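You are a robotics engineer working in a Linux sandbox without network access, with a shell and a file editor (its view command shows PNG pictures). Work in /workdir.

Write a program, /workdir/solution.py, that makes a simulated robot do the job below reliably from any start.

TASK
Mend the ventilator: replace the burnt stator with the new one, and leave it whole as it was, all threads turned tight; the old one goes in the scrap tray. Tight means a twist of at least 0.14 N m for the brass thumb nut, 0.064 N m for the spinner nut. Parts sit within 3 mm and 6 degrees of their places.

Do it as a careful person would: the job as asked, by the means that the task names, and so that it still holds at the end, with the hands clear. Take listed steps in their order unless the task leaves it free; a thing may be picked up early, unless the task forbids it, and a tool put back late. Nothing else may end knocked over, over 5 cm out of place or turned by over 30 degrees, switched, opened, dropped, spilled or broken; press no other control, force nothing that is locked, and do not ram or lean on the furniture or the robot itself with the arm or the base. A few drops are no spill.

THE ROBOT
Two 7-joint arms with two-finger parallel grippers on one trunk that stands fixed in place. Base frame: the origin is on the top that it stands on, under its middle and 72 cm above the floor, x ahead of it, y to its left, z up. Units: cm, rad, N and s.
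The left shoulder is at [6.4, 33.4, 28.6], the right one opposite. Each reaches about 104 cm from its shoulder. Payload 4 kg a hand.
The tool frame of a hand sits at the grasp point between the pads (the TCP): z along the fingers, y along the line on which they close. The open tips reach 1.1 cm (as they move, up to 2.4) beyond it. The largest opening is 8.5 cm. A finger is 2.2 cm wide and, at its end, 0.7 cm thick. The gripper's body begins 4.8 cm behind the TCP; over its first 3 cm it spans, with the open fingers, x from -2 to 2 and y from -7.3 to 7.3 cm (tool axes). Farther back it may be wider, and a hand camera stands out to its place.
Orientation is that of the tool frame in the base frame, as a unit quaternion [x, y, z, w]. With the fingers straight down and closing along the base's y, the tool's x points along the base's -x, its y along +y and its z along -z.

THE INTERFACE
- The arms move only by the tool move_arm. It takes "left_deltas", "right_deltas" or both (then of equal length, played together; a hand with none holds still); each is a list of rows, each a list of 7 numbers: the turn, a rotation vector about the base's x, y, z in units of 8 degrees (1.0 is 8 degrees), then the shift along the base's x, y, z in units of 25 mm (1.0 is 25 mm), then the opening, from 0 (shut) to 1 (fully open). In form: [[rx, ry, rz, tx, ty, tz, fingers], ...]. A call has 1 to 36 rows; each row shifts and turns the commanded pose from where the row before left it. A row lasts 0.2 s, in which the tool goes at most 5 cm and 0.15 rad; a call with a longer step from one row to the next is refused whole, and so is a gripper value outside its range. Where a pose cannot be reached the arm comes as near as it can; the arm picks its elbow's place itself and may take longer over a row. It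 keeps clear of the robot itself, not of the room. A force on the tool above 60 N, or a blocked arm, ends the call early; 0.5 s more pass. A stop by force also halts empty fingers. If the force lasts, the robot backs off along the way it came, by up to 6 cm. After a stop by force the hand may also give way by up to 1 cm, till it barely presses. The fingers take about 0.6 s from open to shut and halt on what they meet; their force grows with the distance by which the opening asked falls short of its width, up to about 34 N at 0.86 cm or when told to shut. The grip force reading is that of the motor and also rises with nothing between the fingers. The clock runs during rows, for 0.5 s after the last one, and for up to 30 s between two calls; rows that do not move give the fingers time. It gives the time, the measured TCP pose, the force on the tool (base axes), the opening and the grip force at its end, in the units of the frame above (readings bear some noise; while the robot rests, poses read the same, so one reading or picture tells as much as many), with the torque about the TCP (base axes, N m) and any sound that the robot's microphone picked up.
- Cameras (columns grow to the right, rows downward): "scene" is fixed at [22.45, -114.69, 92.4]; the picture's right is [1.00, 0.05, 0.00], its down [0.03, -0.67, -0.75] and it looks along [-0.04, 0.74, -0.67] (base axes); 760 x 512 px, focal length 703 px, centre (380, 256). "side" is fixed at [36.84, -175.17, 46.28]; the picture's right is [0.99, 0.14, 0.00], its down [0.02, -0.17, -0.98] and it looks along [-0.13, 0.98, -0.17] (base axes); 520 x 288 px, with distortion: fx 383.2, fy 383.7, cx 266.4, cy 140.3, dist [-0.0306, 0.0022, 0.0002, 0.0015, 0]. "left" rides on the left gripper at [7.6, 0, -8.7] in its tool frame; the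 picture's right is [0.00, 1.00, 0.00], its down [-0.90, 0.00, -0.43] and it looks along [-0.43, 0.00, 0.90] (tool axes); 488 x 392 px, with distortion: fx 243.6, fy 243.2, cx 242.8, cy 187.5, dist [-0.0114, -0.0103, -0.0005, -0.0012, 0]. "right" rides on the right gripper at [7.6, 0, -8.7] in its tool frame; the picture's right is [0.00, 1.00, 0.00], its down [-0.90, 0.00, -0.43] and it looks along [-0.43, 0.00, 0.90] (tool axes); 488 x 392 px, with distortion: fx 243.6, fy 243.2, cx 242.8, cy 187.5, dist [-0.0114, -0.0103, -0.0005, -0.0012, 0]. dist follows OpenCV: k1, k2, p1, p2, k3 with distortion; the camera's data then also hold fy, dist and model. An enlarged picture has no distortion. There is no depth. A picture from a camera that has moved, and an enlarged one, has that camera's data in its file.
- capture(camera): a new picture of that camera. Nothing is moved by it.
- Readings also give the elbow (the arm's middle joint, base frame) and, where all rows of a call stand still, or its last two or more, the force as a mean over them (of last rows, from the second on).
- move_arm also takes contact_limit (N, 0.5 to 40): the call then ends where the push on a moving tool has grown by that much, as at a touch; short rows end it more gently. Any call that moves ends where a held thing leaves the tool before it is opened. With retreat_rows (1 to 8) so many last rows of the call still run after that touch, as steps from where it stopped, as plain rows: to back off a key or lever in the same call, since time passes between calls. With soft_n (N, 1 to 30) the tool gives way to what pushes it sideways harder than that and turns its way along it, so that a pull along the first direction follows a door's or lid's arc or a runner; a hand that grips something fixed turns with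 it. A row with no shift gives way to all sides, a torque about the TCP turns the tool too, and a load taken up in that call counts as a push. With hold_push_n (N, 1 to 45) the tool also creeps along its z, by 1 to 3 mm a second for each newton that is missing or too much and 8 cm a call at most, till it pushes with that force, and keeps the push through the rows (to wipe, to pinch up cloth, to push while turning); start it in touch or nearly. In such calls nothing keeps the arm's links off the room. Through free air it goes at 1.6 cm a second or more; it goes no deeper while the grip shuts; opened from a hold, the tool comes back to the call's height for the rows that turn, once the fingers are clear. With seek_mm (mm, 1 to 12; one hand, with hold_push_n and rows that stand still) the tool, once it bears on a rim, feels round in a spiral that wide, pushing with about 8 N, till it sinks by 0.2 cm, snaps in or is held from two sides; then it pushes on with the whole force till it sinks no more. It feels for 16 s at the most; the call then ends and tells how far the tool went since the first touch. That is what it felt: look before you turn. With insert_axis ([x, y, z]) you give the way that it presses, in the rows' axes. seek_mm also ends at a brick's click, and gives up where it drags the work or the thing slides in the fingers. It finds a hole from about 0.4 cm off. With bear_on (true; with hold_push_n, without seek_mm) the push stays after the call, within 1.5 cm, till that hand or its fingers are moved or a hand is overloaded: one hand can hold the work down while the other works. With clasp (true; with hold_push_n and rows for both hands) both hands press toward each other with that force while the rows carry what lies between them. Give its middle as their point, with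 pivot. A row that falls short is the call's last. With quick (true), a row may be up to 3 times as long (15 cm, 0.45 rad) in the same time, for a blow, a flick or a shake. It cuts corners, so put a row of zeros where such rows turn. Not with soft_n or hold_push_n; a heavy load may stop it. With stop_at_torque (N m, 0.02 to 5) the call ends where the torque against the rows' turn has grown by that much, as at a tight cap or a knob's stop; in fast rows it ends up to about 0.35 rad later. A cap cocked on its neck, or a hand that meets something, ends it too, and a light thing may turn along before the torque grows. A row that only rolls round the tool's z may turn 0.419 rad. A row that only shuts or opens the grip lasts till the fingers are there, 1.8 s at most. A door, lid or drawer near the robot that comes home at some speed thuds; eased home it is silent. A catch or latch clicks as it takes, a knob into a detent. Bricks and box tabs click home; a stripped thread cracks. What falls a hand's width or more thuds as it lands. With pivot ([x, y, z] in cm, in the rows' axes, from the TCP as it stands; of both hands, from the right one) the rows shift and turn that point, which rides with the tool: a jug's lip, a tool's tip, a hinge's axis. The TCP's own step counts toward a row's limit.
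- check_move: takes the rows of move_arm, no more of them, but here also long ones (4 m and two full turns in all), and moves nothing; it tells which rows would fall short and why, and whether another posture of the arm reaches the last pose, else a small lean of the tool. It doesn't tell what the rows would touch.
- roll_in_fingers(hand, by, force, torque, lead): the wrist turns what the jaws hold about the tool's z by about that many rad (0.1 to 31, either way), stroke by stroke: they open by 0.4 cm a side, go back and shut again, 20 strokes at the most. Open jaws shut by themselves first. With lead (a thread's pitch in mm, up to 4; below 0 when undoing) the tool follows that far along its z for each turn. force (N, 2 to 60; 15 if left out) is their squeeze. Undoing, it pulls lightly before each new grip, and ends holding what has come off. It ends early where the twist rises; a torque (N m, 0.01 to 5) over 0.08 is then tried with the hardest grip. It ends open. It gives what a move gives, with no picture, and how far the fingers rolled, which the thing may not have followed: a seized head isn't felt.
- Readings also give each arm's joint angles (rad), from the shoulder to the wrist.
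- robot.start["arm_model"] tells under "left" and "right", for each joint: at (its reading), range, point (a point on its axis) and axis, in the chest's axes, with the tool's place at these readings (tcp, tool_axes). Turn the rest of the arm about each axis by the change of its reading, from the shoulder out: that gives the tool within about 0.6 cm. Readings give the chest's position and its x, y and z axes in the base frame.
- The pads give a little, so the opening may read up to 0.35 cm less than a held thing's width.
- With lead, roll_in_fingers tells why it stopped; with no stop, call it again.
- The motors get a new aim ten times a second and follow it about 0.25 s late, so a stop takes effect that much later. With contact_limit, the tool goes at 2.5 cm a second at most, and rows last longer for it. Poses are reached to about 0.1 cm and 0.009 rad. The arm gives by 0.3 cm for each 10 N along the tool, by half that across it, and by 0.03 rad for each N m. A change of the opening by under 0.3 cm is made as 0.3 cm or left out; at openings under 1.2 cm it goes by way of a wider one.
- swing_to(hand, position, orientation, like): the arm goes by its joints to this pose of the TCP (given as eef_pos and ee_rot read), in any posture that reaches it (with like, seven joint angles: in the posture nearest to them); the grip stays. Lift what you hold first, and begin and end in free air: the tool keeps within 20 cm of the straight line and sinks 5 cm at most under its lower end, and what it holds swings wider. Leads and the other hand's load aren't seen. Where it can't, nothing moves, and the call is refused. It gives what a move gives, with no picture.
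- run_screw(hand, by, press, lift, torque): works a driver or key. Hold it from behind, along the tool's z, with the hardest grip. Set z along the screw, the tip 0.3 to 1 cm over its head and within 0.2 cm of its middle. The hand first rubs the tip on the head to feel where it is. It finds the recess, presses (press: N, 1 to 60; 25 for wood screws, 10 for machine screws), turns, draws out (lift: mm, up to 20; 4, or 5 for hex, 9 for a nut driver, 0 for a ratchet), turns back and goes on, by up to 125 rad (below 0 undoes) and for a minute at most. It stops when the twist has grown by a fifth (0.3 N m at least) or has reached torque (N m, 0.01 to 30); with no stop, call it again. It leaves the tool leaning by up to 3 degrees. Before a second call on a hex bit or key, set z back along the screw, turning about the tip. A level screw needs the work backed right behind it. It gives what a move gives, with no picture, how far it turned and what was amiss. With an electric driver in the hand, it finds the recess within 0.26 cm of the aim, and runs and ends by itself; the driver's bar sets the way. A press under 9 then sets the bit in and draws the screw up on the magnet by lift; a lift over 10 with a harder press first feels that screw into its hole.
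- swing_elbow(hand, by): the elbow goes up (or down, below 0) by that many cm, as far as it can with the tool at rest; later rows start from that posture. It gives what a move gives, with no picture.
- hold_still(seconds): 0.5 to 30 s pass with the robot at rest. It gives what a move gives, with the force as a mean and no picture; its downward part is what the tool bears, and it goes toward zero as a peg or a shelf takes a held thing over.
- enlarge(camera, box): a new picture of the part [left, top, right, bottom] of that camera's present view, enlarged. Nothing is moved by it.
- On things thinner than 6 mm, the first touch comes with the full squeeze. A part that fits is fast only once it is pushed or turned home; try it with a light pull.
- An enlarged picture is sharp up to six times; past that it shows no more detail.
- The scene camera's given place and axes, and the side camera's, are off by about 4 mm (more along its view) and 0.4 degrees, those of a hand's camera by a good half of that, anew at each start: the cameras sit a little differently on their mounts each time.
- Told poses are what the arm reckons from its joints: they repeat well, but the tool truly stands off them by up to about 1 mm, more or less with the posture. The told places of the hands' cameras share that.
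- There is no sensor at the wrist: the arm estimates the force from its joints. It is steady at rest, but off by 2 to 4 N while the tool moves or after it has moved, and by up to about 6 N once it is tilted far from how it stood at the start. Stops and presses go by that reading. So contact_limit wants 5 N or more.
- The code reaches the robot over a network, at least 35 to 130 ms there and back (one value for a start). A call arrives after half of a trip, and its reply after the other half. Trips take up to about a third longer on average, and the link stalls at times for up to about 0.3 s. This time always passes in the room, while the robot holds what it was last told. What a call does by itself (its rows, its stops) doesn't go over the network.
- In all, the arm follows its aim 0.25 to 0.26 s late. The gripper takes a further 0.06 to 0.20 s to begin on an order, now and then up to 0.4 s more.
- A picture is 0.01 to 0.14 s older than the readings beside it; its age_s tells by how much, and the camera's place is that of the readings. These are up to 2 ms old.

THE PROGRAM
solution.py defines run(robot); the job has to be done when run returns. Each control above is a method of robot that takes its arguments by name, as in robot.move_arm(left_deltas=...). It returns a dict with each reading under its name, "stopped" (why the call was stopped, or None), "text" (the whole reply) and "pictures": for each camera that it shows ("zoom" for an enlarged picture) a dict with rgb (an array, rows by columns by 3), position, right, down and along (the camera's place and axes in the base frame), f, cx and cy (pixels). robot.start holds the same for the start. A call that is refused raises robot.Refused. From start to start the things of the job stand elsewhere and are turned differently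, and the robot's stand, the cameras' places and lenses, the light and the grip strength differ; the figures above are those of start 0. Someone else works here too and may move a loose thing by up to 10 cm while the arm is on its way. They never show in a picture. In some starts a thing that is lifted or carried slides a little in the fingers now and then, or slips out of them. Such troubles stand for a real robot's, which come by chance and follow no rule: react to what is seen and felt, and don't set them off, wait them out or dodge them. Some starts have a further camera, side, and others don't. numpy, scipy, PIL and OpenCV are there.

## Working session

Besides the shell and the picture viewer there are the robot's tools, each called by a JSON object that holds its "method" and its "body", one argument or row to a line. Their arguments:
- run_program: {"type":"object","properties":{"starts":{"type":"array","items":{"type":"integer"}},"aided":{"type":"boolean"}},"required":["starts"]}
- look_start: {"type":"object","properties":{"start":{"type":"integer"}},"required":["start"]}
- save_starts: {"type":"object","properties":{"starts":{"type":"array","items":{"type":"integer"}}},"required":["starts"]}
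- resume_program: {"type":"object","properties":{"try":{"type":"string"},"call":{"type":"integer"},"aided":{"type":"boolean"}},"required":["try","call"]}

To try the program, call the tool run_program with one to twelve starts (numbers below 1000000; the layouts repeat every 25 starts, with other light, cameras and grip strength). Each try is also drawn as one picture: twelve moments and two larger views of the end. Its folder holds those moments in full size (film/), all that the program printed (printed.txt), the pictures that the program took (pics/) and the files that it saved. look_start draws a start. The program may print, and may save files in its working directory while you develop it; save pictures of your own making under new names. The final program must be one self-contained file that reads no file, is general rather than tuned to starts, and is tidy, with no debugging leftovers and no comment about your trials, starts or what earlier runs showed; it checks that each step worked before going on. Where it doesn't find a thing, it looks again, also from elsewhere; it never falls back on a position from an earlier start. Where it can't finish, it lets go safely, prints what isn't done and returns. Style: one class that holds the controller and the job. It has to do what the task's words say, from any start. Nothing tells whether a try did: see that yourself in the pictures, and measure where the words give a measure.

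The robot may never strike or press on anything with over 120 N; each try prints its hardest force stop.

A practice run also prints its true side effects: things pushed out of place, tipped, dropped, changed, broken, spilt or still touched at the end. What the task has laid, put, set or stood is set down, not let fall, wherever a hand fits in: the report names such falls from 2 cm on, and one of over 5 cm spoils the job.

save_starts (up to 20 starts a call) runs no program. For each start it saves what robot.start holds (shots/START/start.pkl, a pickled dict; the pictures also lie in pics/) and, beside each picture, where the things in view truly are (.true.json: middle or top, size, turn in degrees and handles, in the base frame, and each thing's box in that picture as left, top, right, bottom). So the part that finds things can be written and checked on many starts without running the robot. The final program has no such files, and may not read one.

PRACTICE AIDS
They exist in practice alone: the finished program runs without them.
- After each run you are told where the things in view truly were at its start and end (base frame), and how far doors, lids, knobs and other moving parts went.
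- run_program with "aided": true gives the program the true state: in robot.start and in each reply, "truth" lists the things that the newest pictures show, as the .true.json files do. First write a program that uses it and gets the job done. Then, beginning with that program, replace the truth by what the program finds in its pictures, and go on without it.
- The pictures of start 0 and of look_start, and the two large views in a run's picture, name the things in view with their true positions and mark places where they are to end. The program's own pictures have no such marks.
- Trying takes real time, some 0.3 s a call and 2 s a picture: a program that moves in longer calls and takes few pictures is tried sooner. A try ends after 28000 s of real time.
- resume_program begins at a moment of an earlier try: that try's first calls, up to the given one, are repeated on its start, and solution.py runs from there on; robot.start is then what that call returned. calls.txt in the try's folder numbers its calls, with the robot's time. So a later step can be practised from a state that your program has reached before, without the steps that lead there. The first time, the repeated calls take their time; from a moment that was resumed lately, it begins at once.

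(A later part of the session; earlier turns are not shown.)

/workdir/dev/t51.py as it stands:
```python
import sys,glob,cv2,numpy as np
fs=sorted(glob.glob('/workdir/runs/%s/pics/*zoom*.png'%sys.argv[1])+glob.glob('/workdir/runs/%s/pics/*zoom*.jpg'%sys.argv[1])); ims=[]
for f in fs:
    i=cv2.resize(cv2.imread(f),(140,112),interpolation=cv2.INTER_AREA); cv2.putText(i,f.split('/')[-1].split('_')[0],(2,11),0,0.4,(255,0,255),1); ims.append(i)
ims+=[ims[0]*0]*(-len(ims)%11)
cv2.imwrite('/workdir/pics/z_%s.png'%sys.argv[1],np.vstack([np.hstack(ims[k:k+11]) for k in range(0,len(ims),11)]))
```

View /workdir/pics/slip_051.png

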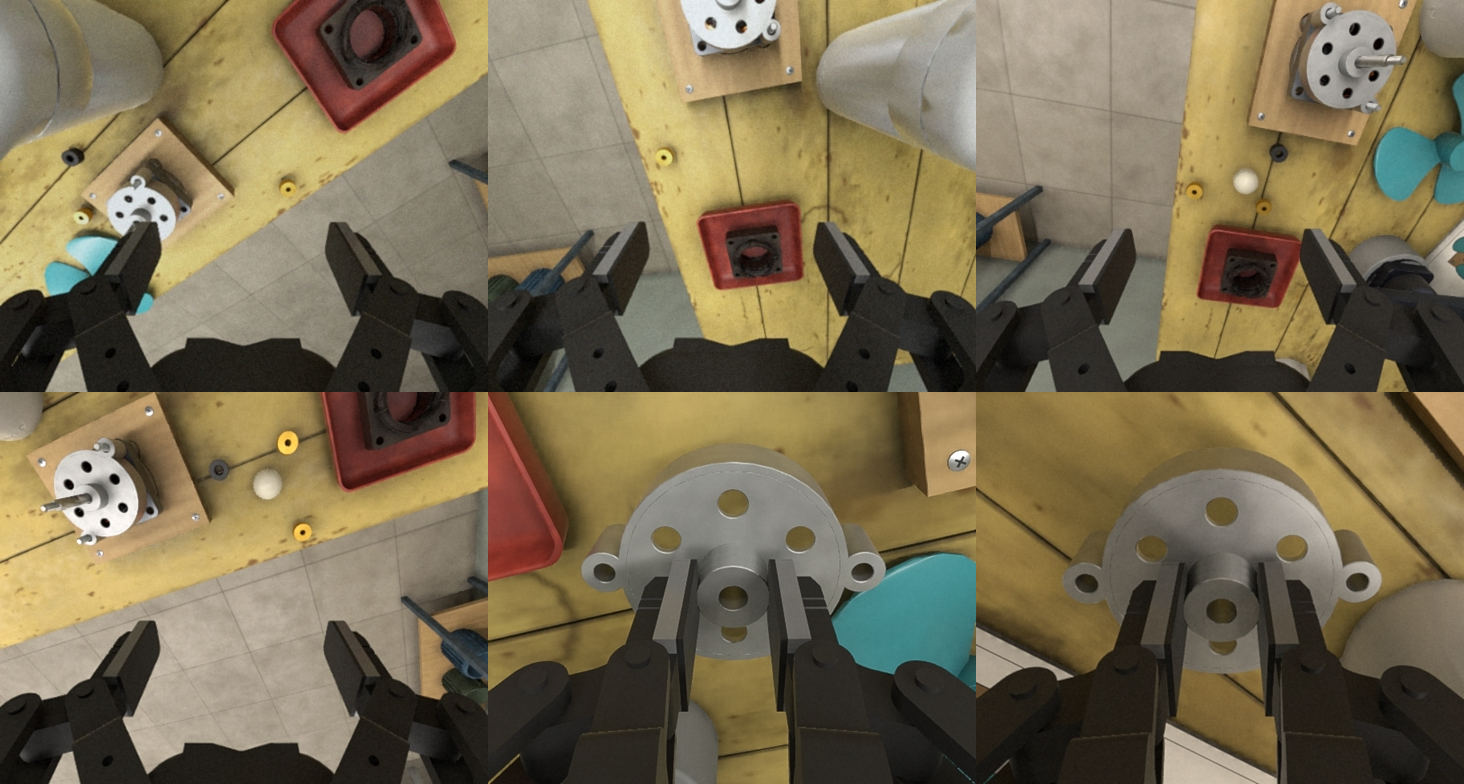

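{"method": "run_program", "body": {
  "starts": [136,137,138,139,140,141,142,143,144,145,146,147]
}}

```text
start 136: the program ran to its end; ended at 1979 s after 1261 calls; force stops 0; side effects: none; picture: runs/052_start136/film.png
truly, at the start (base frame, cm): rear motor shell middle [19.2, -15.0, 5.0], turned 90.0 degrees; new stator middle [19.1, -34.1, 2.2], turned -87.0 degrees; cage rotor middle [19.2, -15.0, 7.6], turned 90.0 degrees; front motor shell middle [19.2, -15.0, 7.0], turned 90.0 degrees; fan impeller middle [19.6, -14.5, 12.1], turned 90.0 degrees; dust collar middle [19.2, -15.0, 9.5], turned 90.0 degrees; brass thumb nut middle [22.1, -18.0, 8.3], turned 90.0 degrees; brass thumb nut middle [16.2, -12.1, 8.3], turned 90.0 degrees; spinner nut middle [19.2, -15.0, 15.0], turned 90.0 degrees; burnt stator middle [19.2, -15.0, 4.3], turned 90.0 degrees; scrap tray top [20.7, 14.0, 0.4], turned -90.0 degrees
truly, at the end (base frame, cm): rear motor shell middle [19.2, -15.0, 5.0], turned 90.0 degrees; new stator middle [19.2, -15.0, 4.3], turned -90.0 degrees; cage rotor middle [19.2, -14.9, 7.6], turned 87.0 degrees; front motor shell middle [19.2, -14.9, 7.0], turned 90.0 degrees; fan impeller middle [19.6, -14.4, 12.1], turned 87.0 degrees; dust collar middle [19.2, -14.9, 9.5], turned 88.0 degrees; brass thumb nut middle [22.2, -17.9, 8.3], turned -118.0 degrees; brass thumb nut middle [16.3, -12.0, 8.3], turned 142.0 degrees; spinner nut middle [19.2, -14.9, 15.0], turned -14.0 degrees; burnt stator middle [20.8, 14.1, 2.6], turned 90.0 degrees; scrap tray top [20.7, 14.0, 0.4], turned -90.0 degrees

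start 137: the program ran to its end; ended at 1678 s after 1049 calls; force stops 0; side effects: none; picture: runs/052_start137/film.png
truly, at the start (base frame, cm): rear motor shell middle [19.2, -25.0, 5.0], turned 90.0 degrees; new stator middle [21.3, -54.1, 2.2], turned -16.0 degrees; front motor shell middle [19.2, -25.0, 7.0], turned 90.0 degrees; fan impeller middle [19.6, -24.5, 12.1], turned 90.0 degrees; dust collar middle [19.2, -25.0, 9.5], turned 90.0 degrees; brass thumb nut middle [22.1, -27.9, 8.3], turned 90.0 degrees; brass thumb nut middle [16.3, -22.1, 8.3], turned 90.0 degrees; spinner nut middle [19.2, -25.0, 15.0], turned 90.0 degrees; burnt stator middle [19.2, -25.0, 4.3], turned 90.0 degrees; scrap tray top [20.7, 4.0, 0.4], turned -90.0 degrees; scrap tray middle [20.7, 4.0, 1.3], turned 90.0 degrees
truly, at the end (base frame, cm): rear motor shell middle [19.2, -25.0, 5.0], turned 91.0 degrees; new stator middle [19.2, -25.0, 4.3], turned 1.0 degrees; cage rotor middle [19.2, -25.0, 7.6], turned 92.0 degrees; front motor shell middle [19.2, -25.0, 7.0], turned 90.0 degrees; fan impeller middle [19.6, -24.4, 12.1], turned 92.0 degrees; dust collar middle [19.2, -25.0, 9.5], turned 29.0 degrees; brass thumb nut middle [22.2, -27.9, 8.3], turned -94.0 degrees; brass thumb nut middle [16.2, -22.1, 8.3], turned -109.0 degrees; spinner nut middle [19.2, -25.0, 15.0], turned -27.0 degrees; burnt stator middle [21.0, 4.0, 2.6], turned 90.0 degrees; scrap tray top [20.7, 4.0, 0.4], turned -90.0 degrees

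start 138: the program ran to its end; ended at 1686 s after 1028 calls; force stops 0; side effects: none; picture: runs/052_start138/film.png
truly, at the start (base frame, cm): rear motor shell middle [19.2, -15.0, 5.0], turned 90.0 degrees; new stator middle [16.9, -41.5, 2.2], turned 130.0 degrees; front motor shell middle [19.2, -15.0, 7.0], turned 90.0 degrees; fan impeller middle [19.6, -14.5, 12.1], turned 90.0 degrees; dust collar middle [19.2, -15.0, 9.5], turned 90.0 degrees; brass thumb nut middle [22.1, -17.9, 8.3], turned 90.0 degrees; brass thumb nut middle [16.3, -12.1, 8.3], turned 90.0 degrees; spinner nut middle [19.2, -15.0, 15.0], turned 90.0 degrees; burnt stator middle [19.2, -15.0, 4.3], turned 90.0 degrees; scrap tray top [20.7, 14.0, 0.4], turned -90.0 degrees
truly, at the end (base frame, cm): rear motor shell middle [19.2, -15.0, 5.0], turned 90.0 degrees; new stator middle [19.2, -14.9, 4.3], turned 90.0 degrees; cage rotor middle [19.3, -15.0, 7.6], turned 89.0 degrees; front motor shell middle [19.3, -15.0, 7.0], turned 91.0 degrees; fan impeller middle [19.7, -14.5, 12.1], turned 88.0 degrees; dust collar middle [19.3, -15.0, 9.5], turned 101.0 degrees; brass thumb nut middle [22.2, -17.9, 8.3], turned -148.0 degrees; brass thumb nut middle [16.3, -12.1, 8.3], turned -174.0 degrees; spinner nut middle [19.3, -15.0, 15.0], turned -69.0 degrees; burnt stator middle [20.6, 14.0, 2.6], turned 90.0 degrees; scrap tray top [20.7, 14.0, 0.4], turned -90.0 degrees

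start 139: the program ran to its end; ended at 1609 s after 975 calls; force stops 0; side effects: none; picture: runs/052_start139/film.png
truly, at the start (base frame, cm): rear motor shell middle [19.2, -25.0, 5.0], turned 90.0 degrees; new stator middle [12.4, -45.9, 2.2], turned 147.0 degrees; front motor shell middle [19.2, -25.0, 7.0], turned 90.0 degrees; fan impeller middle [19.6, -24.5, 12.1], turned 90.0 degrees; brass thumb nut middle [22.1, -27.9, 8.3], turned 90.0 degrees; brass thumb nut middle [16.3, -22.1, 8.3], turned 90.0 degrees; spinner nut middle [19.2, -25.0, 15.0], turned 90.0 degrees; burnt stator middle [19.2, -25.0, 4.3], turned 90.0 degrees; scrap tray top [20.7, 4.0, 0.4], turned -90.0 degrees
truly, at the end (base frame, cm): rear motor shell middle [19.2, -25.0, 5.0], turned 90.0 degrees; new stator middle [19.2, -25.1, 4.3], turned 179.0 degrees; cage rotor middle [19.2, -25.1, 7.6], turned 92.0 degrees; front motor shell middle [19.2, -25.0, 7.0], turned 90.0 degrees; fan impeller middle [19.6, -24.5, 12.1], turned 92.0 degrees; brass thumb nut middle [22.2, -28.0, 8.3], turned -91.0 degrees; brass thumb nut middle [16.3, -22.1, 8.3], turned -81.0 degrees; spinner nut middle [19.2, -25.1, 15.0], turned -104.0 degrees; burnt stator middle [20.9, 3.9, 2.6], turned 90.0 degrees; scrap tray top [20.7, 4.0, 0.4], turned -90.0 degrees

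start 140: the program ran to its end; ended at 1523 s after 955 calls; force stops 0; side effects: none; picture: runs/052_start140/film.png
truly, at the start (base frame, cm): rear motor shell middle [19.2, -15.0, 5.0], turned 90.0 degrees; new stator middle [18.3, -35.2, 2.2], turned 114.0 degrees; front motor shell middle [19.2, -15.0, 7.0], turned 90.0 degrees; fan impeller middle [19.6, -14.5, 12.1], turned 90.0 degrees; dust collar middle [19.2, -15.0, 9.5], turned 90.0 degrees; brass thumb nut middle [22.1, -17.9, 8.3], turned 90.0 degrees; brass thumb nut middle [16.3, -12.1, 8.3], turned 90.0 degrees; spinner nut middle [19.2, -15.0, 15.0], turned 90.0 degrees; burnt stator middle [19.2, -15.0, 4.3], turned 90.0 degrees; scrap tray top [20.7, 14.0, 0.4], turned -90.0 degrees
truly, at the end (base frame, cm): rear motor shell middle [19.2, -15.0, 5.0], turned 90.0 degrees; new stator middle [19.2, -14.9, 4.3], turned 180.0 degrees; cage rotor middle [19.2, -15.0, 7.6], turned 88.0 degrees; front motor shell middle [19.2, -14.9, 7.0], turned 90.0 degrees; fan impeller middle [19.6, -14.4, 12.1], turned 88.0 degrees; dust collar middle [19.2, -14.9, 9.5], turned 30.0 degrees; brass thumb nut middle [22.2, -17.9, 8.3], turned -123.0 degrees; brass thumb nut middle [16.3, -12.0, 8.3], turned -154.0 degrees; spinner nut middle [19.2, -14.9, 15.0], turned -85.0 degrees; burnt stator middle [20.7, 14.0, 2.6], turned 90.0 degrees; scrap tray top [20.7, 14.0, 0.4], turned -90.0 degrees

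start 141: the program ran to its end; ended at 1516 s after 930 calls; force stops 0; side effects: none; picture: runs/052_start141/film.png
truly, at the start (base frame, cm): rear motor shell middle [14.2, -10.0, 5.0], turned 90.0 degrees; new stator middle [22.6, -39.3, 2.2], turned -179.0 degrees; front motor shell middle [14.2, -10.0, 7.0], turned 90.0 degrees; fan impeller middle [14.6, -9.5, 12.1], turned 90.0 degrees; dust collar middle [14.2, -10.0, 9.5], turned 90.0 degrees; brass thumb nut middle [17.1, -12.9, 8.3], turned 90.0 degrees; brass thumb nut middle [11.3, -7.1, 8.3], turned 90.0 degrees; spinner nut middle [14.2, -10.0, 15.0], turned 90.0 degrees; burnt stator middle [14.2, -10.0, 4.3], turned 90.0 degrees; scrap tray top [15.7, 19.0, 0.4], turned -90.0 degrees
truly, at the end (base frame, cm): rear motor shell middle [14.2, -10.0, 5.0], turned 90.0 degrees; new stator middle [14.1, -9.9, 4.3], turned 180.0 degrees; cage rotor middle [14.2, -10.0, 7.6], turned -145.0 degrees; front motor shell middle [14.2, -9.9, 7.0], turned 89.0 degrees; fan impeller middle [13.5, -9.9, 12.1], turned -149.0 degrees; dust collar middle [14.2, -9.9, 9.5], turned 89.0 degrees; brass thumb nut middle [17.1, -12.9, 8.3], turned -115.0 degrees; brass thumb nut middle [11.3, -7.0, 8.3], turned 146.0 degrees; spinner nut middle [14.2, -10.0, 15.0], turned 54.0 degrees; burnt stator middle [15.6, 19.0, 2.6], turned 90.0 degrees; scrap tray top [15.7, 19.0, 0.4], turned -90.0 degrees

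start 142: the program ran to its end; ended at 1547 s after 933 calls; force stops 0; side effects: none; picture: runs/052_start142/film.png
truly, at the start (base frame, cm): rear motor shell middle [19.2, -25.0, 5.0], turned 90.0 degrees; new stator middle [23.2, -63.0, 2.2], turned -99.0 degrees; cage rotor middle [19.2, -25.0, 7.6], turned 90.0 degrees; front motor shell middle [19.2, -25.0, 7.0], turned 90.0 degrees; fan impeller middle [19.6, -24.5, 12.1], turned 90.0 degrees; dust collar middle [19.2, -25.0, 9.5], turned 90.0 degrees; brass thumb nut middle [22.1, -27.9, 8.3], turned 90.0 degrees; brass thumb nut middle [16.3, -22.1, 8.3], turned 90.0 degrees; spinner nut middle [19.2, -25.0, 15.0], turned 90.0 degrees; burnt stator middle [19.2, -25.0, 4.3], turned 90.0 degrees; scrap tray top [20.7, 4.0, 0.4], turned -90.0 degrees; scrap tray middle [20.7, 4.0, 1.3], turned 90.0 degrees
truly, at the end (base frame, cm): rear motor shell middle [19.2, -25.0, 5.0], turned 90.0 degrees; new stator middle [19.1, -24.9, 4.3], turned -90.0 degrees; cage rotor middle [19.2, -25.0, 7.6], turned 95.0 degrees; front motor shell middle [19.2, -25.0, 7.0], turned 90.0 degrees; fan impeller middle [19.5, -24.5, 12.1], turned 93.0 degrees; dust collar middle [19.2, -25.0, 9.5], turned 60.0 degrees; brass thumb nut middle [22.1, -27.9, 8.3], turned -148.0 degrees; brass thumb nut middle [16.2, -22.0, 8.3], turned 1.0 degrees; spinner nut middle [19.2, -25.0, 15.0], turned -73.0 degrees; burnt stator middle [20.5, 3.8, 2.6], turned 90.0 degrees; scrap tray top [20.7, 4.0, 0.4], turned -90.0 degrees

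start 143: the program ran to its end; ended at 1497 s after 902 calls; force stops 0; side effects: none; picture: runs/052_start143/film.png
truly, at the start (base frame, cm): rear motor shell middle [19.2, -25.0, 5.0], turned 90.0 degrees; new stator middle [25.1, -40.3, 2.2], turned 8.0 degrees; front motor shell middle [19.2, -25.0, 7.0], turned 90.0 degrees; fan impeller middle [19.6, -24.5, 12.1], turned 90.0 degrees; dust collar middle [19.2, -25.0, 9.5], turned 90.0 degrees; brass thumb nut middle [22.1, -27.9, 8.3], turned 90.0 degrees; brass thumb nut middle [16.3, -22.1, 8.3], turned 90.0 degrees; spinner nut middle [19.2, -25.0, 15.0], turned 90.0 degrees; burnt stator middle [19.2, -25.0, 4.3], turned 90.0 degrees; scrap tray top [20.7, 4.0, 0.4], turned -90.0 degrees; scrap tray middle [20.7, 4.0, 1.3], turned 90.0 degrees
truly, at the end (base frame, cm): rear motor shell middle [19.2, -25.0, 5.0], turned 91.0 degrees; new stator middle [19.2, -25.0, 4.3], turned 91.0 degrees; cage rotor middle [19.2, -25.0, 7.6], turned 93.0 degrees; front motor shell middle [19.2, -25.0, 7.0], turned 90.0 degrees; fan impeller middle [19.6, -24.5, 12.1], turned 92.0 degrees; dust collar middle [19.2, -25.0, 9.5], turned 121.0 degrees; brass thumb nut middle [22.2, -27.9, 8.3], turned -114.0 degrees; brass thumb nut middle [16.2, -22.1, 8.3], turned -131.0 degrees; spinner nut middle [19.2, -25.0, 15.0], turned -10.0 degrees; burnt stator middle [20.6, 3.9, 2.6], turned 90.0 degrees; scrap tray top [20.7, 4.0, 0.4], turned -90.0 degrees

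start 144: the program ran to its end; ended at 1597 s after 977 calls; force stops 0; side effects: none; picture: runs/052_start144/film.png
truly, at the start (base frame, cm): rear motor shell middle [19.2, 25.0, 5.0], turned 90.0 degrees; new stator middle [0.5, 16.2, 2.2], turned -58.0 degrees; cage rotor middle [19.2, 25.0, 7.6], turned 90.0 degrees; front motor shell middle [19.2, 25.0, 7.0], turned 90.0 degrees; fan impeller middle [19.6, 25.5, 12.1], turned 90.0 degrees; dust collar middle [19.2, 25.0, 9.5], turned 90.0 degrees; brass thumb nut middle [22.2, 22.0, 8.3], turned 90.0 degrees; brass thumb nut middle [16.3, 27.9, 8.3], turned 90.0 degrees; spinner nut middle [19.2, 25.0, 15.0], turned 90.0 degrees; burnt stator middle [19.2, 25.0, 4.3], turned 90.0 degrees; scrap tray top [20.7, 54.0, 0.4], turned -90.0 degrees; scrap tray middle [20.7, 54.0, 1.3], turned 90.0 degrees
truly, at the end (base frame, cm): rear motor shell middle [19.2, 25.0, 5.0], turned 90.0 degrees; new stator middle [19.2, 24.9, 4.3], turned -90.0 degrees; cage rotor middle [19.2, 24.9, 7.6], turned 87.0 degrees; front motor shell middle [19.2, 24.9, 7.0], turned 90.0 degrees; fan impeller middle [19.6, 25.4, 12.1], turned 88.0 degrees; dust collar middle [19.2, 24.9, 9.5], turned 86.0 degrees; brass thumb nut middle [22.1, 22.0, 8.3], turned -113.0 degrees; brass thumb nut middle [16.2, 27.9, 8.3], turned 173.0 degrees; spinner nut middle [19.2, 24.9, 15.0], turned -53.0 degrees; burnt stator middle [20.5, 53.9, 2.6], turned 90.0 degrees; scrap tray top [20.7, 54.0, 0.4], turned -90.0 degrees; scrap tray middle [20.7, 54.0, 1.3], turned 90.0 degrees

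start 145: the program ran to its end; ended at 1628 s after 1010 calls; force stops 0; side effects: none; picture: runs/052_start145/film.png
truly, at the start (base frame, cm): rear motor shell middle [19.2, -25.0, 5.0], turned 90.0 degrees; new stator middle [22.1, -51.2, 2.2], turned -100.0 degrees; front motor shell middle [19.2, -25.0, 7.0], turned 90.0 degrees; fan impeller middle [19.6, -24.5, 12.1], turned 90.0 degrees; dust collar middle [19.2, -25.0, 9.5], turned 90.0 degrees; brass thumb nut middle [22.1, -27.9, 8.3], turned 90.0 degrees; brass thumb nut middle [16.3, -22.1, 8.3], turned 90.0 degrees; spinner nut middle [19.2, -25.0, 15.0], turned 90.0 degrees; burnt stator middle [19.2, -25.0, 4.3], turned 90.0 degrees; scrap tray top [20.7, 4.0, 0.4], turned -90.0 degrees
truly, at the end (base frame, cm): rear motor shell middle [19.2, -25.0, 5.0], turned 90.0 degrees; new stator middle [19.2, -25.0, 4.3], turned -90.0 degrees; cage rotor middle [19.2, -25.0, 7.6], turned 88.0 degrees; front motor shell middle [19.2, -25.0, 7.0], turned 90.0 degrees; fan impeller middle [19.6, -24.4, 12.1], turned 88.0 degrees; dust collar middle [19.2, -25.0, 9.5], turned 90.0 degrees; brass thumb nut middle [22.2, -27.9, 8.3], turned -125.0 degrees; brass thumb nut middle [16.3, -22.0, 8.3], turned -13.0 degrees; spinner nut middle [19.2, -25.0, 15.0], turned -37.0 degrees; burnt stator middle [20.6, 3.8, 2.6], turned 90.0 degrees; scrap tray top [20.7, 4.0, 0.4], turned -90.0 degrees

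start 146: the program ran to its end; ended at 1574 s after 953 calls; force stops 0; side effects: none; picture: runs/052_start146/film.png
truly, at the start (base frame, cm): rear motor shell middle [19.2, -15.0, 5.0], turned 90.0 degrees; new stator middle [26.6, -29.2, 2.2], turned -163.0 degrees; cage rotor middle [19.2, -15.0, 7.6], turned 90.0 degrees; front motor shell middle [19.2, -15.0, 7.0], turned 90.0 degrees; fan impeller middle [19.6, -14.5, 12.1], turned 90.0 degrees; dust collar middle [19.2, -15.0, 9.5], turned 90.0 degrees; brass thumb nut middle [22.1, -17.9, 8.3], turned 90.0 degrees; brass thumb nut middle [16.3, -12.1, 8.3], turned 90.0 degrees; spinner nut middle [19.2, -15.0, 15.0], turned 90.0 degrees; burnt stator middle [19.2, -15.0, 4.3], turned 90.0 degrees; scrap tray top [20.7, 14.0, 0.4], turned -90.0 degrees
truly, at the end (base frame, cm): rear motor shell middle [19.2, -15.0, 5.0], turned 90.0 degrees; new stator middle [19.1, -14.9, 4.3], turned -91.0 degrees; cage rotor middle [19.1, -15.0, 7.6], turned 87.0 degrees; front motor shell middle [19.2, -14.9, 7.0], turned 90.0 degrees; fan impeller middle [19.5, -14.5, 12.1], turned 87.0 degrees; dust collar middle [19.1, -15.0, 9.5], turned 107.0 degrees; brass thumb nut middle [22.1, -17.9, 8.3], turned -122.0 degrees; brass thumb nut middle [16.2, -12.0, 8.3], turned -169.0 degrees; spinner nut middle [19.1, -15.0, 15.0], turned -82.0 degrees; burnt stator middle [20.6, 14.1, 2.6], turned 90.0 degrees; scrap tray top [20.7, 14.0, 0.4], turned -90.0 degrees

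start 147: the program ran to its end; ended at 1543 s after 909 calls; force stops 0; side effects: none; picture: runs/052_start147/film.png
truly, at the start (base frame, cm): rear motor shell middle [19.2, -25.0, 5.0], turned 90.0 degrees; new stator middle [19.5, -46.5, 2.2], turned -69.0 degrees; front motor shell middle [19.2, -25.0, 7.0], turned 90.0 degrees; fan impeller middle [19.6, -24.5, 12.1], turned 90.0 degrees; brass thumb nut middle [22.1, -27.9, 8.3], turned 90.0 degrees; brass thumb nut middle [16.3, -22.1, 8.3], turned 90.0 degrees; spinner nut middle [19.2, -25.0, 15.0], turned 90.0 degrees; burnt stator middle [19.2, -25.0, 4.3], turned 90.0 degrees; scrap tray top [20.7, 4.0, 0.4], turned -90.0 degrees
truly, at the end (base frame, cm): rear motor shell middle [19.2, -25.0, 5.0], turned 90.0 degrees; new stator middle [19.2, -24.9, 4.3], turned -90.0 degrees; cage rotor middle [19.3, -25.0, 7.6], turned 94.0 degrees; front motor shell middle [19.2, -24.9, 7.0], turned 90.0 degrees; fan impeller middle [19.6, -24.4, 12.1], turned 93.0 degrees; brass thumb nut middle [22.2, -27.9, 8.3], turned -102.0 degrees; brass thumb nut middle [16.3, -22.0, 8.3], turned -123.0 degrees; spinner nut middle [19.3, -25.0, 15.0], turned -92.0 degrees; burnt stator middle [20.5, 4.0, 2.6], turned 90.0 degrees; scrap tray top [20.7, 4.0, 0.4], turned -90.0 degrees
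```

```bash
cd /workdir; for s in 136 137 138 139 140 141 142 143 144 145 146 147; do python3 dev/t51.py 052_start$s; echo $s zooms $(ls runs/052_start$s/pics/*zoom*.png | wc -l) rolls $(grep -c roll_in runs/052_start$s/calls.txt) "printed [$(cat runs/052_start$s/printed.txt)]"; done; cmp solution.py runs/052_start141/solution.py && echo same
```

```text
136 zooms 79 rolls 5 printed []
137 zooms 72 rolls 5 printed []
138 zooms 63 rolls 5 printed []
139 zooms 64 rolls 5 printed []
140 zooms 58 rolls 4 printed []
141 zooms 59 rolls 4 printed []
142 zooms 58 rolls 5 printed []
143 zooms 58 rolls 5 printed []
144 zooms 61 rolls 5 printed []
145 zooms 64 rolls 5 printed []
146 zooms 59 rolls 5 printed []
147 zooms 59 rolls 5 printed []
same
```

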